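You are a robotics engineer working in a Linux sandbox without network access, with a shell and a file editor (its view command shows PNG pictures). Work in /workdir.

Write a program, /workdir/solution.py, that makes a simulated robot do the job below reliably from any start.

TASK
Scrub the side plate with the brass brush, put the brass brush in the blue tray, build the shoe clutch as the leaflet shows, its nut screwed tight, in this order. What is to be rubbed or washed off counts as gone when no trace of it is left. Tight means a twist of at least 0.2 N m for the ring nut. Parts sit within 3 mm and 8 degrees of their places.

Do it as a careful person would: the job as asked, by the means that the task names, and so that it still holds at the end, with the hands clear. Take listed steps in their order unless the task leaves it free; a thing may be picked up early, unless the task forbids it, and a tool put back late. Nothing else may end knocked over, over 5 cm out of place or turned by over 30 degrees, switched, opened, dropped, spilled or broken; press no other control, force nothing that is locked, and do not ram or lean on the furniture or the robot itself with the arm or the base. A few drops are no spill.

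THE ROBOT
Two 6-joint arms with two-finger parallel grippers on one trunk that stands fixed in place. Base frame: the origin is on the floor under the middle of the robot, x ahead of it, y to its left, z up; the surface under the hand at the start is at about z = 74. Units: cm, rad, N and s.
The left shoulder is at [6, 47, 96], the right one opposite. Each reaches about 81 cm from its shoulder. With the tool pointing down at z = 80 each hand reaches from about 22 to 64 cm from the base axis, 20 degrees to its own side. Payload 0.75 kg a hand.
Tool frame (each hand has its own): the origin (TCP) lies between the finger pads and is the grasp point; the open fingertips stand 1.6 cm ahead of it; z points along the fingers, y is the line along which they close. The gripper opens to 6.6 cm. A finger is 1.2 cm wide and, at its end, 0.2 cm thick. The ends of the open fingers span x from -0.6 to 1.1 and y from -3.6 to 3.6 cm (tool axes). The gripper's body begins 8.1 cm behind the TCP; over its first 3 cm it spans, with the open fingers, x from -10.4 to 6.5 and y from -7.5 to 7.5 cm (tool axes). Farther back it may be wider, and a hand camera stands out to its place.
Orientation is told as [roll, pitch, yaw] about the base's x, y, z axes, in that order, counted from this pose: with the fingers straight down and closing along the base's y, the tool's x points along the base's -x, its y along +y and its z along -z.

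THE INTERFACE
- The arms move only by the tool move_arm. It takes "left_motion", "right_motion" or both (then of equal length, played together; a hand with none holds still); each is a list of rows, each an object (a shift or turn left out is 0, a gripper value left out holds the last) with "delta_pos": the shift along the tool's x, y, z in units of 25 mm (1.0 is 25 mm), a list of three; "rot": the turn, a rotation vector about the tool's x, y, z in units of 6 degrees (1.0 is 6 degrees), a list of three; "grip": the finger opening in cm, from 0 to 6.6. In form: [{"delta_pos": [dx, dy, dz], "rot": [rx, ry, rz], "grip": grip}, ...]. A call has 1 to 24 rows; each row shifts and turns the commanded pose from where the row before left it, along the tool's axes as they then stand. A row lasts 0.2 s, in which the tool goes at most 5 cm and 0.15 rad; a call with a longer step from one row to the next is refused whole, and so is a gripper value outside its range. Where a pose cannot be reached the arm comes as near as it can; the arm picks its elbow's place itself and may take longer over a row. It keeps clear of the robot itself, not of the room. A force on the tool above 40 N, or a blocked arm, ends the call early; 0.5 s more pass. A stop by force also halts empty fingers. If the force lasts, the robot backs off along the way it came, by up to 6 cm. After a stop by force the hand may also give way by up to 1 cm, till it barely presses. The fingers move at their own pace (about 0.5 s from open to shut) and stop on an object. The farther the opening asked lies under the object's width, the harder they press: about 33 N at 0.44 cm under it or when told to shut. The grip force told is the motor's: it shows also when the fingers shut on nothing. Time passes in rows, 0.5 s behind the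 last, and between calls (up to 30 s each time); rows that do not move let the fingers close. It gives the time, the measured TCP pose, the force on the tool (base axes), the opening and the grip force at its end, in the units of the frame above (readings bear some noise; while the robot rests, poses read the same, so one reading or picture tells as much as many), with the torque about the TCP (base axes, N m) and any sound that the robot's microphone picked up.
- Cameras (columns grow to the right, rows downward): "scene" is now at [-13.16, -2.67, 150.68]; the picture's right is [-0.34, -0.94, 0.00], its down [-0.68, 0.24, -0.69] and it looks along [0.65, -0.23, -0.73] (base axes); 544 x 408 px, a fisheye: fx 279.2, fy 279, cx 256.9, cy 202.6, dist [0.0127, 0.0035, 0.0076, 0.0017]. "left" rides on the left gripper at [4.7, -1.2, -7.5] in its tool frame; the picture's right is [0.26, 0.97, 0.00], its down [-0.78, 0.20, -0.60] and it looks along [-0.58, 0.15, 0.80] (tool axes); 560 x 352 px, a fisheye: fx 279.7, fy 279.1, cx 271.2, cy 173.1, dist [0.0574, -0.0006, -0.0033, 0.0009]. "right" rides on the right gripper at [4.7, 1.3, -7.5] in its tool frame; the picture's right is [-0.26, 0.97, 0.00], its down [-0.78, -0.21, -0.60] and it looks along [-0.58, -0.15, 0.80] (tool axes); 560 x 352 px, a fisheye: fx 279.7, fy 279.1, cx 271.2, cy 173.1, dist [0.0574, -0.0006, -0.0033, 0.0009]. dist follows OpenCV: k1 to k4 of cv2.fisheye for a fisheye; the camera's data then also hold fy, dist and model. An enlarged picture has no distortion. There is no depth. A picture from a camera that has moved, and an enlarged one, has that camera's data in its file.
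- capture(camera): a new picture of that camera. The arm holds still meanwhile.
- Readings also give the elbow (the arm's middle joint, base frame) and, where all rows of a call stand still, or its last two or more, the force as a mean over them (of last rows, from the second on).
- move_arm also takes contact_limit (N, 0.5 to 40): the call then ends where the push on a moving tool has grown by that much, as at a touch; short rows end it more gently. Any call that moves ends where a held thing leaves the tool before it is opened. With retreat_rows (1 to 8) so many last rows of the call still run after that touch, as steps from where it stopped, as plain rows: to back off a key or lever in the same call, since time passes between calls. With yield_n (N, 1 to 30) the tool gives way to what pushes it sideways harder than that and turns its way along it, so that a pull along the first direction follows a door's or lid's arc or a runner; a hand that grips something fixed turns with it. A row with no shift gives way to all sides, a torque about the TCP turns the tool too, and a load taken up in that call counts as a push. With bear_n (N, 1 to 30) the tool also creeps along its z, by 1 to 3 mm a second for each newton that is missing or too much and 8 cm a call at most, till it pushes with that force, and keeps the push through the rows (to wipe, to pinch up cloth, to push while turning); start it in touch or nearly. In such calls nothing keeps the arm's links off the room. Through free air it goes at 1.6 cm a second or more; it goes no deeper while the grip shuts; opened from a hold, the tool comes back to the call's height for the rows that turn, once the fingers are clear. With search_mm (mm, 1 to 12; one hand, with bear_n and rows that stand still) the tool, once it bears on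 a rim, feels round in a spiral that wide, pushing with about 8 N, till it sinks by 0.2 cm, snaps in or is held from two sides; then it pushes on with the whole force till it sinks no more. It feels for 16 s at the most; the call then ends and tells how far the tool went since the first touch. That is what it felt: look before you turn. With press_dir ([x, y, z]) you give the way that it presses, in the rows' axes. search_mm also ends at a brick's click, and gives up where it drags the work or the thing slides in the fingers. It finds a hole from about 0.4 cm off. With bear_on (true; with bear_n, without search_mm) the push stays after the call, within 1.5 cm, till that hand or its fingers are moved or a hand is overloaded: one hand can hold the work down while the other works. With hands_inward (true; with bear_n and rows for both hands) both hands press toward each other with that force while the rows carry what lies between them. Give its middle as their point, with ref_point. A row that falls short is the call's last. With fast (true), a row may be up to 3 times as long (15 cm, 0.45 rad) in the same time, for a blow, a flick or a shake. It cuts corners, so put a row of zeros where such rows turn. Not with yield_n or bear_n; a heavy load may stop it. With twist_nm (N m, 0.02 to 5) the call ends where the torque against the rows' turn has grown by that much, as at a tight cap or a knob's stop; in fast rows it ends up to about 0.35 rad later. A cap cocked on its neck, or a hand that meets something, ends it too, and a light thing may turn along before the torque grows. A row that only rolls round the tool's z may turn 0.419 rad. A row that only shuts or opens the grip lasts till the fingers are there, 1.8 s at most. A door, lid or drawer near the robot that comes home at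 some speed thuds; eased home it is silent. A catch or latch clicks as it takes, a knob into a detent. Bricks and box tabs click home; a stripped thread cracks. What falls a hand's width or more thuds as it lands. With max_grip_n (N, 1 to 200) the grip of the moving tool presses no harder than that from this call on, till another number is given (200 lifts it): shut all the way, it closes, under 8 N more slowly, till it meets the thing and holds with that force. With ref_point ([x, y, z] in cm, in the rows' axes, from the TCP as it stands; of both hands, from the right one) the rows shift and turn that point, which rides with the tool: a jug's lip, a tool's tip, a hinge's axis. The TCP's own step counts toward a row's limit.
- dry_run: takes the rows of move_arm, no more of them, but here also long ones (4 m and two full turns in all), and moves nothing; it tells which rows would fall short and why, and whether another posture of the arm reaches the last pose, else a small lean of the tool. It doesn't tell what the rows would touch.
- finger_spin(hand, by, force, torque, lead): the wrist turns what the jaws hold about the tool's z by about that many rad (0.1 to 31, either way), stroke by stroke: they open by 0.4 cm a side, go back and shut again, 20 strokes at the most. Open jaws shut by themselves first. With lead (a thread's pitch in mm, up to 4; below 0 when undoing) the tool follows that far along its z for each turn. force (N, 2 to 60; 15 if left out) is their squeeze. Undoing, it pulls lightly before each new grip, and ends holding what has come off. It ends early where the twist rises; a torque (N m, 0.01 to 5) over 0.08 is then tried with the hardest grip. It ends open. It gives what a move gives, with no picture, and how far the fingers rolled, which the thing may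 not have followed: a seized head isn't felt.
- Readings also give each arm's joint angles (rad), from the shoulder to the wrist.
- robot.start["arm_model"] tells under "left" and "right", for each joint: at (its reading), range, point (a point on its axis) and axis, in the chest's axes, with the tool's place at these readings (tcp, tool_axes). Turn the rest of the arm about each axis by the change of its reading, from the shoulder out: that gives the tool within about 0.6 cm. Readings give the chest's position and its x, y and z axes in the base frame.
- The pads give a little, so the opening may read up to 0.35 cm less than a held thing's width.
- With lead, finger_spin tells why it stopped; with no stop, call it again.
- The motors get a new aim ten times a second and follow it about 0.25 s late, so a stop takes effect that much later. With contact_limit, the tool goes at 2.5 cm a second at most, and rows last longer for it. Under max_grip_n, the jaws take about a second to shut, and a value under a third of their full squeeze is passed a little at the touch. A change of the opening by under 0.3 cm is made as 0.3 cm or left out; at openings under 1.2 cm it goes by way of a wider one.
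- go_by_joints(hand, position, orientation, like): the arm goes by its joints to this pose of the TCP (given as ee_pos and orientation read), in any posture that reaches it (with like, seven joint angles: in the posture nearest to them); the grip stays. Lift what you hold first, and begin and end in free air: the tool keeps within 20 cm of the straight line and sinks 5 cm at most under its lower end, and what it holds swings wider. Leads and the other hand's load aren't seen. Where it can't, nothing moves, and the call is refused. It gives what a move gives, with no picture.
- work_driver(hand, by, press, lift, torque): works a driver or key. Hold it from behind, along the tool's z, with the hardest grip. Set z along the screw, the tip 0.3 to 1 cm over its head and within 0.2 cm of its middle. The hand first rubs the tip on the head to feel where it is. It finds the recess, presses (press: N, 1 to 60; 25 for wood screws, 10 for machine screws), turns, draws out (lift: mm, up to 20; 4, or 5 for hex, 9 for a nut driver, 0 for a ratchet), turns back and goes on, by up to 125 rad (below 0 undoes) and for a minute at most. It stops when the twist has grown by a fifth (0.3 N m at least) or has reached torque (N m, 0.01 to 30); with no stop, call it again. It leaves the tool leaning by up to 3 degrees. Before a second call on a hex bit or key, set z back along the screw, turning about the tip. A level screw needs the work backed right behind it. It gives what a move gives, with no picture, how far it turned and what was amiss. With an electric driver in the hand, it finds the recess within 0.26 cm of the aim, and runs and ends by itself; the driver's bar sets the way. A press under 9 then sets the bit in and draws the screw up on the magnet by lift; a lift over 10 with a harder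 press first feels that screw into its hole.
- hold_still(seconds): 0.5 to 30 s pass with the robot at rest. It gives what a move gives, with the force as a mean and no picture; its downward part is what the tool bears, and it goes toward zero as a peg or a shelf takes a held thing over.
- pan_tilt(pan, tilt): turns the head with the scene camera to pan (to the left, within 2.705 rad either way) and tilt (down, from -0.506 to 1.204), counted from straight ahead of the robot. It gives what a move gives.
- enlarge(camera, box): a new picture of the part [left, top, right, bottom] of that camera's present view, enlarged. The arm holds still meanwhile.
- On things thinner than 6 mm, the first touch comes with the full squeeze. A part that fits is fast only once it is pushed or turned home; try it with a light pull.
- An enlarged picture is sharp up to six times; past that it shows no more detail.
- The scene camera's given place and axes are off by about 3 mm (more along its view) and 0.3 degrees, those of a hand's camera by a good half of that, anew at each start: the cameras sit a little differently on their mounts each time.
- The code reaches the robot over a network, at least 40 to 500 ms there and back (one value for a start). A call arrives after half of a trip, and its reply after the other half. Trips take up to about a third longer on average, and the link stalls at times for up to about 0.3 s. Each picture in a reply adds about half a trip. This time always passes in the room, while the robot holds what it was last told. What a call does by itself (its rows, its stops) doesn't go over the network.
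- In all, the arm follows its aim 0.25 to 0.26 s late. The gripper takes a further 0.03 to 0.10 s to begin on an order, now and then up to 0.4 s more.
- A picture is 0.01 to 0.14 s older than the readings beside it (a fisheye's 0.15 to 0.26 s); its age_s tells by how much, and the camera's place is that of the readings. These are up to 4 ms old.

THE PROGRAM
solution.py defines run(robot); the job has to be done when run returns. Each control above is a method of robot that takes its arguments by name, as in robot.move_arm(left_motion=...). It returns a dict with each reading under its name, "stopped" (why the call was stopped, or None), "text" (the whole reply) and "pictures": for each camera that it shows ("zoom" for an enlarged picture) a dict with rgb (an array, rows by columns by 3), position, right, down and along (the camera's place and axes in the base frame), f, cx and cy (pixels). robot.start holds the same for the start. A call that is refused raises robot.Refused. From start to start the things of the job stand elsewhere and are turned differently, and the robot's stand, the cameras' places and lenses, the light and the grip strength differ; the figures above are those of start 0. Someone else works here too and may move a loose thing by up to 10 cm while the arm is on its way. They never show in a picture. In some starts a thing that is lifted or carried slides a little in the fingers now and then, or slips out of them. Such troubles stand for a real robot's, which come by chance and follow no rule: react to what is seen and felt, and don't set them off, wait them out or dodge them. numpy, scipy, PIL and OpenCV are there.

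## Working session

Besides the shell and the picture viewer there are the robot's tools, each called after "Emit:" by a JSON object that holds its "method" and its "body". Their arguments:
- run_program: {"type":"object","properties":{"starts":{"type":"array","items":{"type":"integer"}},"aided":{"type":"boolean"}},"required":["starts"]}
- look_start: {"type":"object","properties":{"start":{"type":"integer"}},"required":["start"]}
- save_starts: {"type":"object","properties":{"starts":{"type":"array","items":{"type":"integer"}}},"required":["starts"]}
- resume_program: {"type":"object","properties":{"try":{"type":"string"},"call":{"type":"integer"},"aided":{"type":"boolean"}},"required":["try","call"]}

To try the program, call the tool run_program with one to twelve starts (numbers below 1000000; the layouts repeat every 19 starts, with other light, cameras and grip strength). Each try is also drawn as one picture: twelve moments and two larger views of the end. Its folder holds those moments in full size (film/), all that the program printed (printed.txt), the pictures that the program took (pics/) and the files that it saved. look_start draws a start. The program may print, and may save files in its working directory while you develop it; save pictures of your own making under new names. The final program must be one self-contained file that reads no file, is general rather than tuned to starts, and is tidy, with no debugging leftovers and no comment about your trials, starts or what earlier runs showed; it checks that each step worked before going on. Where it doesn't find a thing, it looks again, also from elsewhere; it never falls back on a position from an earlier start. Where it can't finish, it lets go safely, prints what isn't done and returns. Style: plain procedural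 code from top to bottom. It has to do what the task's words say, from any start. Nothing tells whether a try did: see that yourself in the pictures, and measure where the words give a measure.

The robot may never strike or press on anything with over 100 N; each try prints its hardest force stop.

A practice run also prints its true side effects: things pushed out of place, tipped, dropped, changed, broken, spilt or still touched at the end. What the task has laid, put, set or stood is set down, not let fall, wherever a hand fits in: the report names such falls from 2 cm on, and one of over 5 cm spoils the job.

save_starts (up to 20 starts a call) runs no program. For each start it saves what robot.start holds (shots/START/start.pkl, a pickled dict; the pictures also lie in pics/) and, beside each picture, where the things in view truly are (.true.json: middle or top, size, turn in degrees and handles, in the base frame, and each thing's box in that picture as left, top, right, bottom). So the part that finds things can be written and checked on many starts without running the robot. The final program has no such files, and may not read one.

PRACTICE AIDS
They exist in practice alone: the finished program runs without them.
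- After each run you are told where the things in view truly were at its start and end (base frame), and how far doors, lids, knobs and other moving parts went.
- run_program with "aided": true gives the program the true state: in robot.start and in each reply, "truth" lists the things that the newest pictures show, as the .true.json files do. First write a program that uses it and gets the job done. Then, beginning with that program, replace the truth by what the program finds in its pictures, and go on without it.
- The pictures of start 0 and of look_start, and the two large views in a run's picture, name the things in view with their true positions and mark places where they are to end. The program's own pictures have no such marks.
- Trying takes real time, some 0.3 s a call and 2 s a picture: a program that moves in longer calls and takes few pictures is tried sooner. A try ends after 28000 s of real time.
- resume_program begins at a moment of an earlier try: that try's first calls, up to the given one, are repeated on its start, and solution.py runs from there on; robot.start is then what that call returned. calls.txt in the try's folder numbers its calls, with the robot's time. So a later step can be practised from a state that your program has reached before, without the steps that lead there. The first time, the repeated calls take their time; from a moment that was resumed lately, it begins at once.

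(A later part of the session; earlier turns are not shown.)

Emit:
{"method": "run_program", "body": {"starts": [38,39,40,41,43,44,47,49,52,53,55,56], "aided": true}}

```text
start 38: the program ran to its end; ended at 1105 s after 745 calls; force stops 23, the hardest at 40 N; side effects: none; picture: runs/014_start38/film.png
truly, at the start (base frame, cm): brass brush middle [30.7, -2.0, 75.5], turned -101.0 degrees; side plate middle [38.0, 17.6, 76.7], turned -90.0 degrees; tin top [53.1, 25.2, 75.6], turned -90.0 degrees; clutch shoe middle [60.7, -9.2, 75.9], turned 40.0 degrees; clutch shoe middle [42.0, -18.3, 75.9], turned -38.0 degrees; clutch shoe middle [30.1, -15.4, 75.4], turned -69.0 degrees; clutch drum middle [57.9, -22.4, 77.6], turned 81.0 degrees; ring nut middle [35.8, 9.4, 75.8], turned -102.0 degrees; blue tray middle [53.1, 25.2, 76.1], turned -90.0 degrees; drive plate on its holder middle [53.3, 3.0, 80.1], turned -90.0 degrees; shoe clutch board middle [47.8, 3.0, 75.4], turned -90.0 degrees; blue work shirt middle [70.2, 43.4, 78.8], its own corners (two of the hem, then the upper outer ends) [[69.8, 52.8, 74.8], [72.1, 42.2, 74.6], [57.5, 51.9, 75.6], [76.5, 50.1, 74.5]], the middle of its top edge [66.4, 32.4, 74.8], 12% lying open; orange washing basket middle [67.9, 42.7, 78.2], turned -93.0 degrees
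truly, at the end (base frame, cm): brass brush middle [52.2, 24.9, 76.7], turned 179.0 degrees; side plate middle [53.4, 3.1, 80.1], turned -120.0 degrees; tin top [53.2, 25.2, 75.6], turned -90.0 degrees; clutch shoe middle [53.8, 0.0, 79.2], turned -120.0 degrees; clutch shoe middle [55.8, 4.9, 79.2], turned -1.0 degrees; clutch drum middle [53.4, 3.1, 81.0], turned 112.0 degrees; ring nut middle [53.4, 3.0, 84.0], turned -67.0 degrees; blue tray middle [53.2, 25.2, 76.1], turned -90.0 degrees
Trouble: the brush has slipped out of the left hand
Trouble: the shoe 3 is not where it was seen
Trouble: the left arm did not get through: stopped in row 9 (left hand): the force on the tool passed its limit at 40 N (the readings are from after the stop); the commanded pose is now the measured one
Trouble: the left arm did not get through: stopped in row 9 (left hand): the force on the tool passed its limit at 40 N (the readings are from after the stop); the commanded pose is now the measured one
Trouble: the left arm did not get through: stopped in row 9 (left hand): the force on the tool passed its limit at 40 N (the readings are from after the stop); the commanded pose is now the measured one
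Trouble: the left arm did not get through: stopped in row 2 (left hand): the force on the tool passed its limit at 40 N (the readings are from after the stop); the commanded pose is now the measured one
Trouble: the left arm did not get through: stopped in row 10 (left hand): the force on the tool passed its limit at 40 N (the readings are from after the stop); the commanded pose is now the measured one
Trouble: the left arm did not get through: stopped in row 9 (left hand): the force on the tool passed its limit at 40 N (the readings are from after the stop); the commanded pose is now the measured one
Trouble: the left arm did not get through: stopped in row 10 (left hand): the force on the tool passed its limit at 40 N (the readings are from after the stop); the commanded pose is now the measured one
The job is done.

start 39: the program ran to its end; ended at 941 s after 512 calls; force stops 0; side effects: none; picture: runs/014_start39/film.png
truly, at the start (base frame, cm): brass brush middle [37.3, 1.4, 76.9], turned -26.0 degrees; side plate middle [38.0, 12.6, 76.7], turned -90.0 degrees; tin top [53.1, 20.2, 75.6], turned -90.0 degrees; clutch shoe middle [57.2, -15.9, 75.9], turned 37.0 degrees; clutch shoe middle [39.7, -9.6, 75.9], turned 172.0 degrees; clutch shoe middle [30.6, -28.3, 75.5], turned -50.0 degrees; clutch drum middle [43.3, -29.9, 77.3], turned 163.0 degrees; ring nut middle [52.3, 8.1, 75.8], turned 89.0 degrees; blue tray middle [53.1, 20.2, 76.1], turned -90.0 degrees; shoe clutch board middle [47.8, -2.0, 75.4], turned -90.0 degrees; drive plate on its holder middle [53.3, -2.0, 80.1], turned -90.0 degrees; orange washing basket middle [69.2, 39.4, 78.2], turned -90.0 degrees; blue work shirt middle [71.4, 40.2, 78.8], its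 own corners (two of the hem, then the upper outer ends) [[70.6, 49.6, 74.8], [73.3, 39.1, 74.6], [58.4, 48.2, 75.6], [77.4, 47.2, 74.5]], the middle of its top edge [68.1, 29.1, 74.8], 12% lying open
truly, at the end (base frame, cm): brass brush middle [53.4, 20.3, 76.7], turned -179.0 degrees; side plate middle [53.3, -2.0, 80.1], turned 0.0 degrees; tin top [53.2, 20.2, 75.6], turned -90.0 degrees; clutch shoe middle [53.7, -5.0, 79.2], turned -120.0 degrees; clutch drum middle [53.3, -2.0, 81.0], turned -109.0 degrees; blue tray middle [53.2, 20.2, 76.1], turned -90.0 degrees
Trouble: the shoe 3 is not where it was seen
The job is done.

start 40: the program ran to its end; ended at 915 s after 571 calls; force stops 0; side effects: none; picture: runs/014_start40/film.png
truly, at the start (base frame, cm): brass brush middle [29.9, -2.7, 75.5], turned -60.0 degrees; side plate middle [38.0, 17.6, 76.7], turned -90.0 degrees; tin top [53.1, 25.2, 75.6], turned -90.0 degrees; clutch shoe middle [47.6, -10.5, 75.9], turned -38.0 degrees; clutch shoe middle [43.3, -22.2, 75.9], turned -164.0 degrees; clutch shoe middle [35.1, -16.0, 75.9], turned -38.0 degrees; clutch drum middle [57.5, -16.2, 77.6], turned -90.0 degrees; ring nut middle [57.4, 13.5, 75.8], turned -22.0 degrees; blue tray middle [53.1, 25.2, 76.1], turned -90.0 degrees; shoe clutch board middle [47.8, 3.0, 75.4], turned -90.0 degrees; drive plate on its holder middle [53.3, 3.0, 80.1], turned -90.0 degrees; orange washing basket middle [69.0, 43.3, 78.2], turned -86.0 degrees
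truly, at the end (base frame, cm): brass brush middle [54.1, 25.1, 76.7], turned 0.0 degrees; side plate middle [53.3, 3.1, 80.1], turned -120.0 degrees; tin top [53.1, 25.2, 75.6], turned -90.0 degrees; clutch shoe middle [53.7, 0.0, 79.2], turned -120.0 degrees; clutch shoe middle [55.7, 4.9, 79.2], turned -1.0 degrees; clutch shoe middle [50.5, 4.2, 79.2], turned 120.0 degrees; clutch drum middle [53.3, 3.1, 81.0], turned -143.0 degrees; ring nut middle [53.3, 3.0, 84.0], turned -5.0 degrees; blue tray middle [53.1, 25.2, 76.1], turned -90.0 degrees
Not sure: the nut is down on the drum, but the twist was not felt to grow enough.
The job is done.

start 41: the program ran to its end; ended at 844 s after 593 calls; force stops 1, the hardest at 40 N; side effects: none; picture: runs/014_start41/film.png
truly, at the start (base frame, cm): brass brush middle [37.3, 6.0, 76.8], turned -90.0 degrees; side plate middle [38.0, 22.6, 76.7], turned -90.0 degrees; tin top [53.1, 30.2, 75.6], turned -90.0 degrees; clutch shoe middle [47.6, -5.5, 75.9], turned -38.0 degrees; clutch shoe middle [39.7, -19.2, 75.7], turned 131.0 degrees; clutch shoe middle [31.0, -14.1, 75.7], turned 91.0 degrees; clutch drum middle [56.6, -17.8, 77.6], turned 160.0 degrees; ring nut middle [59.7, -2.2, 75.8], turned -174.0 degrees; blue tray middle [53.1, 30.2, 76.1], turned -90.0 degrees; shoe clutch board middle [47.8, 8.0, 75.4], turned -90.0 degrees; drive plate on its holder middle [53.3, 8.0, 80.1], turned -90.0 degrees
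truly, at the end (base frame, cm): brass brush middle [53.2, 30.0, 76.7], turned 0.0 degrees; side plate middle [53.3, 8.0, 80.1], turned 0.0 degrees; tin top [53.2, 30.2, 75.6], turned -90.0 degrees; clutch shoe middle [50.5, 9.2, 79.2], turned 120.0 degrees; clutch shoe middle [55.7, 9.9, 79.2], turned 0.0 degrees; clutch shoe middle [53.7, 5.0, 79.2], turned -121.0 degrees; clutch drum middle [33.9, -11.7, 77.6], turned -129.0 degrees; ring nut middle [59.7, -2.2, 75.8], turned -174.0 degrees; shoe clutch board middle [47.8, 8.0, 75.4], turned -90.0 degrees; drive plate on its holder middle [53.3, 8.0, 80.1], turned -90.0 degrees
Trouble: the shoe 1 has slipped out of the right hand
Trouble: the shoe 1 has slipped out of the right hand
Trouble: the fingers do not get around the shoe 3
Trouble: the shoe 3 has slipped out of the left hand
Trouble: the left arm did not get through: stopped in row 5 (left hand): the force on the tool passed its limit at 40 N (the readings are from after the stop) (hand on the other arm); the commanded pose is now the measured one
Trouble: the left arm did not get through: out of reach
Trouble: the left arm did not get through: out of reach
Trouble: the left arm did not get through: out of reach
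Trouble: the left arm did not get through: out of reach
Trouble: the left arm did not get through: out of reach
Trouble: the left arm did not get through: out of reach
Trouble: the left arm did not get through: out of reach
Trouble: the left arm did not get through: out of reach
Trouble: the left arm did not get through: out of reach
Trouble: the left arm did not get through: out of reach
Trouble: the left arm did not get through: out of reach
Trouble: the left arm did not get through: out of reach
Trouble: the left arm did not get through: out of reach
Trouble: the left arm did not get through: out of reach
Trouble: the left arm did not get through: out of reach
Trouble: the left arm did not get through: out of reach
Trouble: the left arm did not get through: out of reach
Trouble: the left arm did not get through: out of reach
Trouble: the left arm did not get through: out of reach
Trouble: the left arm did not get through: out of reach
Trouble: the left arm did not get through: out of reach
Trouble: the left arm did not get through: out of reach
Trouble: the left arm did not get through: out of reach
Trouble: the left arm did not get through: out of reach
Trouble: the left arm did not get through: out of reach
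Trouble: the left arm did not get through: out of reach
Trouble: the left arm did not get through: out of reach
Trouble: the left arm did not get through: out of reach
Trouble: the left arm did not get through: out of reach
Not done: fitting the parts, screwing the nut tight.

start 43: the program ran to its end; ended at 836 s after 589 calls; force stops 2, the hardest at 40 N; side effects: none; picture: runs/014_start43/film.png
truly, at the start (base frame, cm): brass brush middle [32.3, -4.0, 76.8], turned -90.0 degrees; side plate middle [33.0, 12.6, 76.7], turned -90.0 degrees; tin top [48.1, 20.2, 75.6], turned -90.0 degrees; clutch shoe middle [40.2, -14.5, 75.9], turned 57.0 degrees; clutch shoe middle [41.2, -24.4, 75.9], turned -17.0 degrees; clutch shoe middle [29.0, -29.0, 75.7], turned -60.0 degrees; clutch drum middle [52.5, -21.2, 77.6], turned -90.0 degrees; ring nut middle [55.4, 11.2, 75.8], turned -91.0 degrees; shoe clutch board middle [42.8, -2.0, 75.4], turned -90.0 degrees; blue tray middle [48.1, 20.2, 76.1], turned -90.0 degrees; drive plate on its holder middle [48.3, -2.0, 80.1], turned -90.0 degrees
truly, at the end (base frame, cm): brass brush middle [48.1, 19.8, 76.7], turned 180.0 degrees; side plate middle [48.5, -1.9, 80.1], turned -119.0 degrees; tin top [48.1, 20.1, 75.6], turned -90.0 degrees; clutch shoe middle [45.6, -0.7, 79.2], turned 121.0 degrees; clutch shoe middle [48.8, -4.9, 79.2], turned -120.0 degrees; clutch shoe middle [50.8, 0.0, 79.2], turned 1.0 degrees; clutch drum middle [48.4, -1.8, 81.0], turned -164.0 degrees; ring nut middle [48.5, -1.9, 84.0], turned -147.0 degrees; blue tray middle [48.1, 20.1, 76.1], turned -90.0 degrees
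The job is done.

start 44: the program ran to its end; ended at 1525 s after 1256 calls; force stops 1, the hardest at 40 N; side effects: none; picture: runs/014_start44/film.png
truly, at the start (base frame, cm): brass brush middle [39.8, -6.2, 76.8], turned -131.0 degrees; side plate middle [43.0, 7.6, 76.7], turned -90.0 degrees; tin top [58.1, 15.2, 75.6], turned -90.0 degrees; clutch shoe middle [49.4, -19.2, 75.9], turned 164.0 degrees; clutch shoe middle [51.0, -31.4, 75.9], turned 90.0 degrees; clutch shoe middle [40.0, -26.0, 75.9], turned -38.0 degrees; clutch drum middle [61.0, -27.9, 77.6], turned -178.0 degrees; ring nut middle [62.7, 4.3, 75.8], turned -176.0 degrees; blue tray middle [58.1, 15.2, 76.1], turned -90.0 degrees; shoe clutch board middle [52.8, -7.0, 75.4], turned -90.0 degrees; drive plate on its holder middle [58.3, -7.0, 80.1], turned -90.0 degrees
truly, at the end (base frame, cm): brass brush middle [59.6, 15.1, 76.7], turned 179.0 degrees; side plate middle [43.5, 7.9, 76.7], turned -91.0 degrees; tin top [58.7, 15.3, 75.6], turned -91.0 degrees; clutch shoe middle [55.8, -5.7, 79.2], turned 119.0 degrees; clutch shoe middle [59.0, -9.9, 79.2], turned -120.0 degrees; clutch shoe middle [42.6, -9.6, 75.9], turned 30.0 degrees; clutch drum middle [61.1, -27.8, 77.6], turned -179.0 degrees
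Trouble: the shoe 1 is not where it was seen
Trouble: the shoe 3 was set down and taken again to no avail
Trouble: the shoe 3 was set down and taken again to no avail
Trouble: the shoe 3 was set down and taken again to no avail
Trouble: the shoe 3 was set down and taken again to no avail
Trouble: the shoe 3 was set down and taken again to no avail
Trouble: the shoe 3 has slipped out of the right hand
Trouble: the shoe 3 has slipped out of the right hand
Trouble: the shoe 3 is not clear to see in the right hand
Trouble: the shoe 3 was set down and taken again to no avail
Trouble: the shoe 3 was set down and taken again to no avail
Trouble: the shoe 3 was set down and taken again to no avail
Trouble: the shoe 3 was set down and taken again to no avail
Trouble: the shoe 3 was set down and taken again to no avail
Trouble: the fingers do not get around the shoe 3
Trouble: the shoe 3 was set down and taken again to no avail
Not done: fitting the parts, screwing the nut tight.

start 47: the program ran to its end; ended at 95 s after 142 calls; force stops 0; side effects: sc brush was dropped, not set down; picture: runs/014_start47/film.png
truly, at the start (base frame, cm): brass brush middle [62.8, -8.7, 76.3], turned -88.0 degrees; side plate middle [38.0, 7.6, 76.7], turned -90.0 degrees; tin top [54.5, 15.9, 75.6], turned -88.0 degrees; clutch shoe middle [36.1, -21.3, 75.9], turned 62.0 degrees; clutch shoe middle [37.3, -8.1, 75.9], turned 45.0 degrees; clutch shoe middle [33.4, -30.4, 75.9], turned 38.0 degrees; clutch drum middle [49.7, -22.2, 77.6], turned 12.0 degrees; ring nut middle [49.0, 3.4, 75.8], turned 25.0 degrees; shoe clutch board middle [47.8, -7.0, 75.4], turned -90.0 degrees; drive plate on its holder middle [53.3, -7.0, 80.1], turned -90.0 degrees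; blue tray middle [54.5, 15.9, 76.1], turned -88.0 degrees
truly, at the end (base frame, cm): brass brush middle [65.5, -14.4, 75.4], turned -98.0 degrees; side plate middle [38.0, 7.6, 76.7], turned -90.0 degrees; tin top [54.5, 15.9, 75.6], turned -88.0 degrees; clutch shoe middle [36.1, -21.3, 75.9], turned 62.0 degrees; clutch shoe middle [37.3, -8.1, 75.9], turned 45.0 degrees; clutch shoe middle [33.4, -30.4, 75.9], turned 38.0 degrees; clutch drum middle [49.7, -22.2, 77.6], turned 12.0 degrees; ring nut middle [49.0, 3.4, 75.8], turned 25.0 degrees; blue tray middle [54.5, 15.9, 76.1], turned -88.0 degrees
Trouble: the brush has slipped out of the right hand
Trouble: no hand can take the brush where it is to go
Trouble: no hand can take the brush where it is to go
Trouble: no hand can take the brush where it is to go
Trouble: no hand can take the brush where it is to go
Trouble: no hand can take the brush where it is to go
Trouble: no hand can take the brush where it is to go
Trouble: no hand can take the brush where it is to go
Trouble: no hand can take the brush where it is to go
Trouble: no hand can take the brush where it is to go
Trouble: no hand can take the brush where it is to go
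Trouble: no hand can take the brush where it is to go
Trouble: no hand can take the brush where it is to go
Trouble: no hand can take the brush where it is to go
Trouble: no hand can take the brush where it is to go
Trouble: no hand can take the brush where it is to go
Not done: scrubbing the side plate, putting the brush in the tray, fitting the parts, screwing the nut tight.

start 49: the program ran to its end; ended at 1149 s after 672 calls; force stops 0; side effects: none; picture: runs/014_start49/film.png
truly, at the start (base frame, cm): brass brush middle [35.9, 2.6, 76.0], turned 19.0 degrees; side plate middle [38.0, 12.6, 76.7], turned -90.0 degrees; tin top [53.1, 20.2, 75.6], turned -90.0 degrees; clutch shoe middle [47.6, -15.5, 75.9], turned -38.0 degrees; clutch shoe middle [40.7, -25.3, 75.9], turned 54.0 degrees; clutch shoe middle [30.9, -21.8, 75.7], turned 15.0 degrees; clutch drum middle [55.1, -29.7, 77.3], turned 35.0 degrees; ring nut middle [54.4, 8.3, 75.8], turned 149.0 degrees; shoe clutch board middle [47.8, -2.0, 75.4], turned -90.0 degrees; drive plate on its holder middle [53.3, -2.0, 80.1], turned -90.0 degrees; blue tray middle [53.1, 20.2, 76.1], turned -90.0 degrees; shoe clutch leaflet middle [78.4, -4.6, 87.3], turned -83.0 degrees
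truly, at the end (base frame, cm): brass brush middle [53.4, 20.3, 76.7], turned 179.0 degrees; side plate middle [53.4, -2.0, 80.1], turned -120.0 degrees; tin top [53.1, 20.2, 75.6], turned -90.0 degrees; clutch shoe middle [53.7, -5.0, 79.2], turned -120.0 degrees; clutch shoe middle [50.5, -0.8, 79.2], turned 120.0 degrees; clutch shoe middle [55.7, -0.1, 79.2], turned 0.0 degrees; clutch drum middle [53.3, -2.0, 81.0], turned 115.0 degrees; ring nut middle [53.3, -2.0, 84.0], turned 78.0 degrees; blue tray middle [53.1, 20.2, 76.1], turned -90.0 degrees
Trouble: the holder is not where it was seen
Trouble: the holder is not where it was seen
Trouble: the plate lies so in the hand that its place is out of reach
Trouble: the plate has slipped out of the right hand
Trouble: the holder is not where it was seen
Trouble: the drum has slipped out of the right hand
The job is done.

start 52: the program ran to its end; ended at 1128 s after 668 calls; force stops 3, the hardest at 40 N; side effects: none; picture: runs/014_start52/film.png
truly, at the start (base frame, cm): brass brush middle [36.6, -9.5, 76.3], turned -53.0 degrees; side plate middle [38.0, 12.6, 76.7], turned -90.0 degrees; tin top [53.1, 20.2, 75.6], turned -90.0 degrees; clutch shoe middle [47.5, -15.6, 75.9], turned -38.0 degrees; clutch shoe middle [41.0, -28.8, 75.7], turned 81.0 degrees; clutch shoe middle [32.1, -22.4, 75.9], turned -78.0 degrees; clutch drum middle [57.5, -21.2, 77.6], turned -90.0 degrees; ring nut middle [30.4, 13.5, 75.4], turned -90.0 degrees; blue tray middle [53.1, 20.2, 76.1], turned -90.0 degrees; shoe clutch board middle [47.8, -2.0, 75.4], turned -90.0 degrees; drive plate on its holder middle [53.3, -2.0, 80.1], turned -90.0 degrees
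truly, at the end (base frame, cm): brass brush middle [54.1, 20.2, 76.7], turned -179.0 degrees; side plate middle [53.4, -2.0, 80.1], turned -120.0 degrees; tin top [53.2, 20.2, 75.6], turned -90.0 degrees; clutch shoe middle [53.8, -5.0, 79.2], turned -119.0 degrees; clutch shoe middle [55.7, -0.1, 79.2], turned 1.0 degrees; clutch shoe middle [50.5, -0.9, 79.2], turned 121.0 degrees; clutch drum middle [53.4, -2.0, 81.0], turned -143.0 degrees; ring nut middle [53.4, -2.0, 84.0], turned -149.0 degrees; blue tray middle [53.2, 20.2, 76.1], turned -90.0 degrees
Trouble: the shoe 1 is not where it was seen
Trouble: the shoe 1 does not go on its second pin
Trouble: the left arm did not get through: out of reach
Trouble: the nut lies 0.0 cm beside and -1.1 cm above its seat
Trouble: the right arm did not get through: out of reach
The job is done.

start 53: the program ran to its end; ended at 1551 s after 946 calls; force stops 1, the hardest at 42 N; side effects: none; picture: runs/014_start53/film.png
truly, at the start (base frame, cm): brass brush middle [41.5, 7.8, 76.8], turned -90.0 degrees; side plate middle [43.0, 27.6, 76.7], turned -90.0 degrees; tin top [58.1, 35.2, 75.6], turned -90.0 degrees; clutch shoe middle [52.6, -0.5, 75.9], turned -38.0 degrees; clutch shoe middle [50.1, -9.8, 75.9], turned 109.0 degrees; clutch shoe middle [40.0, -12.8, 75.9], turned -71.0 degrees; clutch drum middle [62.5, -6.2, 77.6], turned -90.0 degrees; ring nut middle [56.2, 28.5, 75.8], turned 108.0 degrees; blue tray middle [58.1, 35.2, 76.1], turned -90.0 degrees; shoe clutch board middle [52.8, 13.0, 75.4], turned -90.0 degrees; drive plate on its holder middle [58.3, 13.0, 80.1], turned -90.0 degrees; orange washing basket middle [70.9, 54.0, 78.2], turned -92.0 degrees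; blue work shirt middle [73.2, 54.8, 78.8], its own corners (two of the hem, then the upper outer ends) [[72.7, 64.2, 74.8], [75.0, 53.7, 74.6], [60.4, 63.2, 75.6], [79.4, 61.5, 74.5]], the middle of its top edge [69.5, 43.8, 74.8], 12% lying open
truly, at the end (base frame, cm): brass brush middle [62.0, 35.7, 76.7], turned -3.0 degrees; side plate middle [60.2, 13.7, 80.1], turned -124.0 degrees; tin top [61.7, 35.7, 75.6], turned -93.0 degrees; clutch shoe middle [60.4, 10.7, 79.2], turned -124.0 degrees; clutch shoe middle [62.7, 15.4, 79.2], turned -4.0 degrees; clutch drum middle [60.2, 13.7, 81.0], turned -77.0 degrees; ring nut middle [60.2, 13.6, 84.0], turned 24.0 degrees; blue tray middle [61.7, 35.7, 76.1], turned -93.0 degrees
Trouble: the plate is not where it was seen
Trouble: the plate is not where it was seen
Trouble: the brush is not where it was seen
Trouble: the drum is not where it was seen
Trouble: the drum is not where it was seen
Trouble: the drum is not where it was seen
Trouble: the drum is not where it was seen
Trouble: the drum is not where it was seen
Trouble: the drum is not where it was seen
Trouble: the drum is not where it was seen
Not sure: the side plate may still show a trace of rust.
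The job is done.

start 55: the program ran to its end; ended at 1703 s after 1413 calls; force stops 1, the hardest at 41 N; side effects: none; picture: runs/014_start55/film.png
truly, at the start (base frame, cm): brass brush middle [43.2, -1.4, 76.8], turned -45.0 degrees; side plate middle [43.0, 12.6, 76.7], turned -90.0 degrees; tin top [58.1, 20.2, 75.6], turned -90.0 degrees; clutch shoe middle [43.2, -14.5, 75.9], turned 149.0 degrees; clutch shoe middle [50.9, -29.2, 75.6], turned -15.0 degrees; clutch shoe middle [36.8, -25.1, 75.9], turned -146.0 degrees; clutch drum middle [62.5, -21.2, 77.6], turned -90.0 degrees; ring nut middle [51.8, 8.9, 75.8], turned -160.0 degrees; shoe clutch board middle [52.8, -2.0, 75.4], turned -90.0 degrees; blue tray middle [58.1, 20.2, 76.1], turned -90.0 degrees; drive plate on its holder middle [58.3, -2.0, 80.1], turned -90.0 degrees
truly, at the end (base frame, cm): brass brush middle [58.3, 19.8, 76.7], turned -180.0 degrees; side plate middle [42.8, 12.2, 76.9], turned -150.0 degrees; tin top [58.1, 20.2, 75.6], turned -90.0 degrees; clutch shoe middle [55.5, -0.8, 79.2], turned 120.0 degrees; clutch shoe middle [58.7, -5.0, 79.2], turned -120.0 degrees; clutch shoe middle [60.8, -0.1, 79.2], turned 0.0 degrees; clutch drum middle [62.5, -21.2, 77.6], turned -90.0 degrees; ring nut middle [51.8, 8.9, 75.8], turned -160.0 degrees; blue tray middle [58.1, 20.2, 76.1], turned -90.0 degrees
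Trouble: the plate was set down and taken again to no avail
Trouble: the plate was set down and taken again to no avail
Trouble: the plate was set down and taken again to no avail
Trouble: the plate was set down and taken again to no avail
Trouble: the plate was set down and taken again to no avail
Trouble: the plate was set down and taken again to no avail
Trouble: the plate was set down and taken again to no avail
Trouble: the plate was set down and taken again to no avail
Trouble: the plate was set down and taken again to no avail
Trouble: the fingers shut to 0.0 cm on the plate
Trouble: the plate was set down and taken again to no avail
Trouble: the left arm did not get through: stopped in row 8 (left hand): the force on the tool passed its limit at 41 N (the readings are from after the stop); the commanded pose is now the measured one
Trouble: the plate was set down and taken again to no avail
Trouble: the plate lies so in the hand that its place is out of reach
Trouble: the plate was set down and taken again to no avail
Trouble: the plate was set down and taken again to no avail
Not done: fitting the parts, screwing the nut tight.

start 56: the program ran to its end; ended at 924 s after 643 calls; force stops 0; side effects: none; picture: runs/014_start56/film.png
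truly, at the start (base frame, cm): brass brush middle [37.7, -3.9, 75.9], turned -52.0 degrees; side plate middle [43.0, 17.6, 76.7], turned -90.0 degrees; tin top [58.1, 25.2, 75.6], turned -90.0 degrees; clutch shoe middle [52.0, -9.0, 75.9], turned 177.0 degrees; clutch shoe middle [49.9, -24.8, 75.4], turned 16.0 degrees; clutch shoe middle [41.7, -24.1, 75.6], turned 98.0 degrees; clutch drum middle [62.5, -16.2, 77.6], turned -90.0 degrees; ring nut middle [51.6, 16.0, 75.8], turned 109.0 degrees; blue tray middle [58.1, 25.2, 76.1], turned -90.0 degrees; shoe clutch board middle [52.8, 3.0, 75.4], turned -90.0 degrees; drive plate on its holder middle [58.3, 3.0, 80.1], turned -90.0 degrees; orange washing basket middle [70.1, 43.3, 78.2], turned -93.0 degrees; blue work shirt middle [72.4, 44.0, 78.8], its own corners (two of the hem, then the upper outer ends) [[72.1, 53.4, 74.8], [74.2, 42.8, 74.6], [59.8, 52.7, 75.6], [78.8, 50.6, 74.5]], the middle of its top edge [68.5, 33.0, 74.8], 12% lying open
truly, at the end (base frame, cm): brass brush middle [58.2, 25.5, 76.7], turned 180.0 degrees; side plate middle [58.0, 3.4, 80.1], turned -120.0 degrees; tin top [57.9, 25.5, 75.6], turned -90.0 degrees; clutch shoe middle [58.3, 0.5, 79.2], turned -120.0 degrees; clutch shoe middle [55.1, 4.6, 79.2], turned 120.0 degrees; clutch shoe middle [60.4, 5.3, 79.2], turned -1.0 degrees; clutch drum middle [58.0, 3.5, 81.0], turned -129.0 degrees; ring nut middle [57.9, 3.5, 84.0], turned 25.0 degrees; blue tray middle [57.9, 25.5, 76.1], turned -90.0 degrees
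Trouble: the shoe 1 has slipped out of the right hand
Trouble: the shoe 3 has slipped out of the right hand
The job is done.
```

```bash
cd /workdir && cp solution.py sol_014.py && grep -nE "FAILED STEP|OK |STOP|plan_move .*merit|-> take|-> survey|  ! move_arm [^N]|  ! move_arm None ." runs/014_start41/log.txt | cut -c1-330 | sed -n 1,48p
```

```text
4:[13 6]    -> survey {'board': ([47.6, 9.2, 75.2], 0), 'holder': ([53.1, 8.9, 79.2], 0), 'tray': ([53.0, 31.2, 76.1], 0), 'plate': ([37.7, 23.5, 76.7], 0), 'brush': ([37.0, 6.8, 77.2], 2), 'drum': ([56.3, -16.9, 78.0], 0), 'shoe 1': ([39.3, -18.3, 75.6], 15), 'shoe 2': ([47.6, -4.6, 76.0], 0), 'shoe 3': ([30.6, -13.2, 75.7], 20
7:[14 6]    -> plan_move left merit 1.34 p5>p5 to [35.37 23.58 77.36] yaw 0 goal True cpu0.0
31:[27 28]    -> take w 1.26 of 1.3 in hand d [-0.11 -0.01  0.23] r [-0.   0.2 -0.6] cpu1.6
156:[110 200] OK scrub_plate
170:[118 213] OK stow_brush
173:[126 218]    -> survey {'board': ([47.6, 9.2, 75.2], 0), 'holder': ([53.1, 8.9, 79.2], 0), 'tray': ([53.1, 31.2, 76.1], 0), 'brush': ([53.0, 31.0, 77.1], 7), 'shoe 1': ([39.3, -18.4, 75.6], 15), 'shoe 2': ([47.6, -4.6, 76.0], 0), 'shoe 3': ([30.5, -13.2, 75.7], 20), 'plate': ([37.9, 23.5, 76.7], 1), 'drum': ([56.3, -16.9, 78
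177:[126 218]    -> plan_move right merit 0.90 p33>p33 to [44.17 -2.67 75.2 ] yaw -165 goal False cpu1.2
193:[137 236]    -> take w 2.55 of 2.6 in hand d [-0.03  0.04 -0.01] r [-1.3  0.   1. ] cpu0.5
202:[144 250]    -> plan_move left merit 1.35 p40>p40 to [53.14  8.86 79.1 ] yaw 120 goal True cpu0.3
222:[158 268]    -> take w 2.49 of 2.6 in hand d [0.18 0.05 0.13] r [ 0.7 -0.1  2.5] cpu0.7
261:[173 289] OK fit_next_part
264:[180 294]    -> survey {'board': ([47.6, 9.2, 75.2], 0), 'holder': ([53.1, 8.9, 79.2], 0), 'tray': ([53.1, 31.2, 76.1], 0), 'brush': ([53.0, 31.0, 77.1], 7), 'shoe 1': ([39.3, -18.4, 75.6], 15), 'shoe 3': ([30.5, -13.2, 75.7], 20), 'plate': ([37.9, 23.5, 76.8], 0), 'drum': ([56.2, -16.9, 78.1], 0), 'nut': ([59.5, -1.3, 75.8]
268:[180 294]    -> plan_move right merit 0.84 p3>p13 to [36.66 -9.12 75.2 ] yaw -15 goal False cpu1.0
284:[191 311]    -> take w 2.49 of 2.5 in hand d [-0.06  0.05  0.01] r [-2.  -0.1 -0.4] cpu0.6
286:[192 314]   ! move_arm stopped in row 4 (right hand): the held thing left the tool; the commanded pose is now the measured one 
287:[192 314]   move r 33 to [40.07 -7.67 80.11] by [ 1.11 11.79  0.51] err [ -0.8  -11.04   2.99] dq -75* -319* 456* -231 -192* 3550 F [2. 4. 0.] w0.00 e1.57 s-9 tz-0.03 g23.1 STOP
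290:[192 314] FAILED STEP fit_next_part Failed('the shoe 1 has slipped out of the right hand')
297:[202 320]    -> survey {'board': ([47.6, 9.2, 75.2], 0), 'holder': ([53.1, 8.9, 79.2], 0), 'tray': ([53.1, 31.2, 76.1], 0), 'brush': ([53.0, 31.0, 77.1], 7), 'shoe 3': ([30.5, -13.2, 75.7], 20), 'plate': ([37.9, 23.5, 76.7], 1), 'drum': ([56.2, -16.9, 78.1], 0), 'nut': ([59.5, -1.3, 75.8], 2), 'shoe 1': ([40.4, -18.3, 75.6],
301:[202 320]    -> plan_move right merit 0.84 p40>p24 to [39.29 -8.59 75.2 ] yaw 45 goal False cpu1.0
312:[210 336]   ! move_arm stopped in row 7 (right hand): the held thing left the tool; the commanded pose is now the measured one 
313:[210 336]   move r 6 to [ 40.22 -20.02  79.69] by [0.  0.  2.5] err [-0.1   0.03  0.21] dq 1 -7* 3* -4* 2* 7* F [ 0. -1. -0.] w0.00 e1.92 s-13 tz0.11 g19.3 STOP
316:[210 336] FAILED STEP fit_next_part Failed('the shoe 1 has slipped out of the right hand')
323:[220 343]    -> survey {'board': ([47.6, 9.2, 75.2], 0), 'holder': ([53.1, 8.9, 79.2], 0), 'tray': ([53.1, 31.2, 76.1], 0), 'brush': ([53.0, 31.0, 77.1], 7), 'shoe 3': ([30.5, -13.2, 75.7], 20), 'plate': ([37.9, 23.5, 76.8], 0), 'drum': ([56.3, -16.9, 78.0], 0), 'nut': ([59.5, -1.3, 75.8], 2), 'shoe 1': ([40.3, -17.5, 75.8],
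327:[220 343]    -> plan_move right merit 0.83 p22>p40 to [39.15 -6.61 75.2 ] yaw -15 goal False cpu1.2
340:[229 359]    -> take w 2.55 of 2.6 in hand d [-0.04  0.03 -0.1 ] r [-1.6 -0.7  3.6] cpu0.5
349:[236 375]    -> plan_move left merit 1.29 p40>p40 to [53.14  8.86 79.1 ] yaw 0 goal True cpu0.2
363:[246 390]    -> take w 2.55 of 2.6 in hand d [-0.1  -0.03  0.03] r [ 1.4 -0.3 -0.4] cpu0.5
417:[267 417] OK fit_next_part
420:[274 421]    -> survey {'board': ([47.6, 9.2, 75.2], 0), 'holder': ([53.1, 8.9, 79.2], 0), 'tray': ([53.1, 31.2, 76.1], 0), 'brush': ([53.0, 31.0, 77.1], 7), 'shoe 3': ([30.5, -13.2, 75.7], 20), 'plate': ([37.9, 23.5, 76.8], 0), 'drum': ([56.3, -16.9, 78.0], 0), 'nut': ([59.5, -1.3, 75.8], 2)} cpu1.2
424:[274 421]    -> plan_move right merit 0.80 p24f>p5 to [37.97 -9.86 75.2 ] yaw 150 goal False cpu0.9
432:[280 436]   ! move_arm None right hand out of reach, approached as far as the arm can: row 2 (row 2: the arm would meet the robot's body; short by 0.9 cm and 0.0 rad)
433:[280 436]   move r 2 to [ 29.29 -13.32  77.  ] by [ 0.89  0.06 -2.25] err [-0.75 -0.12  1.53] dq 20 -46* 13* 30 41 -20 F [-3. -6.  5.] w3.93 e1.81 s-13 tz-0.23 g0.2 STOP
436:[282 437]   ! move_arm None right hand out of reach, approached as far as the arm can: row 1 (row 1: the arm would meet the robot's body; short by 0.5 cm and 0.017 rad)
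437:[282 437]   move r 2 to [ 29.29 -13.35  77.  ] by [ 0.75  0.09 -1.56] err [-0.74 -0.08  1.54] dq 20 -46 12 30 40 -19 F [-4. -6.  5.] w3.93 e1.81 s-13 tz-0.20 g0.0 STOP
440:[284 439]   ! move_arm None right hand out of reach, approached as far as the arm can: row 1 (row 1: the arm would meet the robot's body; short by 0.4 cm and 0.017 rad)
441:[284 439]   move r 2 to [ 29.29 -13.36  77.  ] by [ 0.74  0.07 -1.53] err [-0.73 -0.05  1.5 ] dq 20 -44 9 32 42 -20 F [-4. -7.  4.] w3.93 e1.81 s-13 tz-0.18 g0.1 STOP
446:[285 439] FAILED STEP fit_next_part Failed('the fingers do not get around the shoe 3')
453:[295 450]    -> survey {'board': ([47.6, 9.2, 75.2], 0), 'holder': ([53.1, 8.9, 79.2], 0), 'tray': ([53.1, 31.2, 76.1], 0), 'brush': ([53.0, 31.0, 77.1], 7), 'shoe 3': ([30.6, -13.1, 75.6], 22), 'plate': ([37.9, 23.5, 76.7], 1), 'drum': ([56.3, -16.9, 78.1], 0), 'nut': ([59.5, -1.3, 75.8], 2)} cpu1.2
457:[295 450]    -> plan_move right merit 0.80 p25>p5 to [37.97 -9.86 75.2 ] yaw 150 goal False cpu0.9
470:[304 464]    -> take w 2.49 of 2.6 in hand d [-0.04 -0.04 -0.15] r [ 4.3 -0.7  1.9] cpu0.4
479:[310 475]    -> plan_move left merit 1.22 p40>p40 to [53.14  8.88 79.1 ] yaw -120 goal True cpu0.1
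493:[320 490]    -> take w 2.55 of 2.6 in hand d [-0.04  0.03 -0.  ] r [-1.7  0.4  2.3] cpu0.5
495:[321 495]   ! move_arm stopped in row 12 (left hand): the held thing left the tool; the commanded pose is now the measured one 
496:[321 495]   move l 16 to [46.96  5.3  87.53] by [12.61 13.52  8.47] err [-4.54 -3.5  -3.52] dq -1* 40 -33 -446 -47 754 F [ 4. -6.  1.] w0.00 e1.13 s2 tz0.07 g22.5 STOP
499:[321 495] FAILED STEP fit_next_part Failed('the shoe 3 has slipped out of the left hand')
506:[330 501]    -> survey {'board': ([47.6, 9.2, 75.2], 0), 'holder': ([53.1, 8.9, 79.2], 0), 'tray': ([53.1, 31.2, 76.1], 0), 'brush': ([53.0, 31.0, 77.1], 7), 'plate': ([37.9, 23.5, 76.8], 0), 'drum': ([56.3, -16.9, 78.0], 0), 'nut': ([59.5, -1.3, 75.8], 2), 'shoe 3': ([40.5, 0.8, 76.0], 1)} cpu1.3
510:[330 501]    -> plan_move left merit 0.69 p54>p54 to [53.14  8.88 79.1 ] yaw -120 goal True cpu1.0
523:[339 517]    -> take w 2.64 of 2.7 in hand d [-0.09  0.02 -0.15] r [ 0.5 -1.4  2.1] cpu0.4
```

```bash
cd /workdir && grep -n "hand on the other arm" runs/014_start41/log.txt | cut -c1-100 | head -2; L=$(grep -n "hand on the other arm" runs/014_start41/log.txt | head -1 | cut -d: -f1); sed -n "$((L-32)),$((L+22))p" runs/014_start41/log.txt | cut -c1-330
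```

```text
720:[438 675]   ! move_arm stopped in row 5 (left hand): the force on the tool passed its limit at 4
722:[438 675] fit_drum FAILED the left arm did not get through: stopped in row 5 (left hand): the fo
[416 638]     fit drum q0.48 d [ 0.07  0.   -0.01] r [0.8 4.  0.3] 27
[417 641]   move r 2 to [39.58 -3.54 81.12] by [ 0.11  0.15 -1.74] err [-0.16  0.07 -0.01] dq 1* 1 6* 29* 6 -34* F [-8. -8.  0.] w3.90 e1.60 s-4 tz0.13 g33.1 
[418 642]   move r 4 to [39.58 -3.54 79.42] by [ 0.16 -0.07 -1.69] err [0.18 0.27 0.37] dq 3* -3 -9 -7* -4 9* F [-9. -8.  5.] w3.90 e1.58 s-3 tz0.09 g32.9 
[418 642] let_go right
[420 646]   move r 3 to [39.37 -5.86 82.59] by [-0.44 -2.63  2.76] err [-0.06  0.29  0.56] dq 4 -9* -4* -6* 4* 15* F [ 8.  8. -7.] w5.31 e1.68 s-5 tz-0.29 g0.1 
[420 646] plan_move drum 9.0
[420 646]    -> plan_move left merit 1.25 p54>p54 to [53.17  8.87 78.6 ] yaw 110 goal True cpu1.9
[420 646] take left drum
[421 651]   move r 14 to [ 28. -44.  98.] by [-11.31 -38.43  14.86] err [ 0.28 -0.07  0.08] dq -16 -16 10 13 -29 -20 F [9. 1. 1.] w5.31 e2.07 s-30 tz0.04 g0.1 
[422 656]   move l 19 to [35.92 -0.66 82.5 ] by [  8.54 -44.46 -15.83] err [-0.3  -0.19 -0.88] dq -4* 19* -2 24* -6* -5 F [-1. -0.  4.] w5.52 e1.54 s-3 tz0.32 g0.1 
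[423 656]     fit drum q0.85 d [ 0.39  1.98 -0.11] r [ 0.5  0.5 -1.1] 3
[423 656]     hand l off [-0.3   0.53 -0.05] twist [ 2.3 -1.8 -2.8] band [ 5. 31. 15. 10.  9.  7.]
[424 658]   move l 2 to [37.97  0.41 81.17] by [ 2.35  1.26 -0.56] err [0.46 0.35 0.04] dq 10* -2 0 -6 -2 11 F [ 2. -4.  2.] w5.52 e1.55 s-3 tz0.27 g0.1 
[425 658]     fit drum q0.88 d [ 0.04 -0.03  0.04] r [-0.1 -0.1 -0.3] 1
[425 658]     hand l off [-0.3   0.53 -0.09] twist [ 2.3 -1.8 -2.8] band [ 5. 31. 15. 10.  9.  7.]
[426 660]   move l 2 to [39.52 -0.52 79.86] by [ 1.09 -1.28 -1.31] err [-0.22 -0.29  0.06] dq -8 3 -6* -6 5 1 F [-4.  9.  6.] w5.52 e1.47 s-1 tz0.26 g0.1 
[427 660]     fit drum q0.83 d [-0.01 -0.01  0.02] r [ 0.1  0.2 -0.2] 1
[427 660]     hand l off [-0.3   0.53 -0.12] twist [ 2.3 -1.8 -2.8] band [ 5. 31. 15. 10.  9.  7.]
[428 661]   move l 1 to [39.52 -0.54 79.86] by [ 0.22  0.28 -0.03] err [-0.25 -0.34  0.16] dq -9 1* -5* -2 7 8* F [  5. -10. -10.] w5.52 e1.47 s-1 tz0.12 g0.1 
[429 661]     fit drum q0.82 d [-0.01 -0.01 -0.02] r [-0.1 -0.1 -0.1] 1
[429 661]     hand l off [-0.3   0.53 -0.1 ] twist [ 2.3 -1.8 -2.8] band [ 5. 31. 15. 10.  9.  7.]
[430 663]   move l 1 to [39.51 -0.54 79.86] by [ 0.24  0.34 -0.18] err [-0.15 -0.42  0.34] dq -6 -2 -5 10 2 -9* F [  6. -12.  -8.] w5.52 e1.47 s-1 tz0.14 g0.1 
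[431 663]     fit drum q0.83 d [0.03 0.   0.02] r [-0.   0.1  0.2] 1
[431 663]     hand l off [-0.3   0.53 -0.12] twist [ 2.3 -1.8 -2.8] band [ 5. 31. 15. 10.  9.  7.]
[433 667]   move l 8 to [39.49 -0.78 84.19] by [0. 0. 4.] err [-0.2   0.4  -1.27] dq -1 18 8 5* 2 -14* F [  7. -15. -18.] w3.93 e1.49 s-1 tz0.13 g33.4 
[434 667]     fit drum q0.83 d [-0.02  0.01  0.04] r [-0.6 -0.2 -0.6] 1
[434 667]    -> take w 3.93 of 4.0 in hand d [0.31 0.02 0.13] r [-0.6 -0.2 -0.6] cpu0.8
[435 671]   move r 13 to [40.08 -2.17 93.11] by [12.02 41.95 -4.92] err [ 2.2  -1.38  0.78] dq -40* 2* -28* -18 23* 13 F [ -5. -17.   5.] w6.48 e1.06 s1 tz0.31 g0.0 
[436 671]     fit holder q0.62 d [ 0.27 -0.29  0.7 ] r [ 1.  -0.7 -0.9] 3
[436 671]     hand r off [ 0.09  0.37 -0.14] twist [-1.   0.7  0.9] band [ 3. 31. 19.  8. 10.  8.]
[437 671]     fit holder q0.62 d [-0.01 -0.02 -0.  ] r [-0.  0. -0.] 1
[437 671]     hand r off [ 0.11  0.38 -0.14] twist [-1.   0.7  0.9] band [ 3. 31. 19.  8. 10.  8.]
[438 675]   ! move_arm stopped in row 5 (left hand): the force on the tool passed its limit at 40 N (the readings are from after the stop) (hand on the other arm); the commanded pose is now the measured one 
[438 675]   move l 14 to [50.62 10.54 93.99] by [11.08 10.28 11.3 ] err [-13.25  -8.26 -12.7 ] dq -259 167* 183* 475* -139 -548* F [-5.  9. -0.] w3.93 e1.59 s-4 tz0.26 g32.8 STOP
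[438 675] fit_drum FAILED the left arm did not get through: stopped in row 5 (left hand): the force on the tool passed its limit at 40 N (the readings are from after the stop) (hand on the other arm); the commanded pose is now the measured one
[438 675] FAILED STEP fit_next_part Failed('the left arm did not get through: stopped in row 5 (left hand): the force on the tool passed its limit at 40 N (the readings are from after the stop) (hand on the other arm); the commanded pose is now the measured one')
[438 675] free_hand left
[439 678]   move l 8 to [37.38  2.27 85.28] by [0. 0. 4.] err [ 0.17 -0.1  -1.24] dq 0 34* -17 3* 5* -5* F [  5.  -9. -29.] w3.93 e1.57 s-4 tz-0.25 g33.1 
[439 678] set_aside left
[439 678] put_down left
[440 681]   move l 3 to [39.15 -5.02 82.69] by [ 1.6  -7.19 -1.36] err [2.19 1.64 1.75] dq 42* -40* 14 -27* 7 -110* F [-8. 27.  1.] w3.93 e1.29 s2 tz-0.54 g32.7 
[441 681]     fit drum q0.82 d [ 0.  0. -0.] r [-0.1  0.1 -0.1] 1
[442 683]   move l 3 to [39.15 -5.02 81.39] by [-2.19 -1.64 -3.05] err [2.13 0.77 1.35] dq 36 -16 -8 14 -0* -55* F [-6. 28.  8.] w3.93 e1.27 s3 tz-0.18 g32.8 
[443 686]   move l 8 to [39.15 -5.02 79.69] by [-2.13 -0.77 -3.05] err [-3.67 -3.11  0.99] dq -71 -3 -21 14 -10 153* F [-4. 13. 11.] w3.93 e1.25 s3 tz-0.08 g33.7 
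[443 686] let_go left
[444 688]   ! move_arm None left hand out of reach, approached as far as the arm can: row 1 (row 1: the arm can't take that pose from this posture; short by 0.0 cm and 0.052 rad)
[445 689]   move l 3 to [33.14 -6.36 83.08] by [-2.3   1.67  2.54] err [-4.68 -2.1  -1.13] dq -90 29* 0* 66* 16* 91 F [  4. -13.  -8.] w5.34 e1.38 s1 tz0.20 g0.0 
[445 689] free_hand right
[445 689] let_go right 0.8
[447 692]   move r 3 to [40.2  -2.99 96.28] by [-0.74 -0.78  3.83] err [-1.61  0.87 -0.02] dq 30 -8* 14 8* -3* -5* F [ 4.  6. -5.] w6.60 e1.06 s0 tz0.04 g0.0 
[448 694]   ! move_arm None left hand out of reach, approached as far as the arm can: row 2 (row 2: the arm would meet the robot's body; short by 2.5 cm and 0.105 rad)
[448 694]   move l 18 to [28. 44. 98.] by [-0.39 52.41 16.  ] err [  0.31 -52.59 -15.67] dq -1239* 1129 -645 1692 -795 -1774* F [  8. -10.  -2.] w5.34 e1.39 s1 tz0.21 g0.0 STOP
[448 694] free_hand left
[448 694] let_go left 0.8
[449 696]   ! move_arm None left hand out of reach, approached as far as the arm can: row 1 (row 1: the arm can't take that pose from this posture; short by 0.0 cm and 0.087 rad)
```

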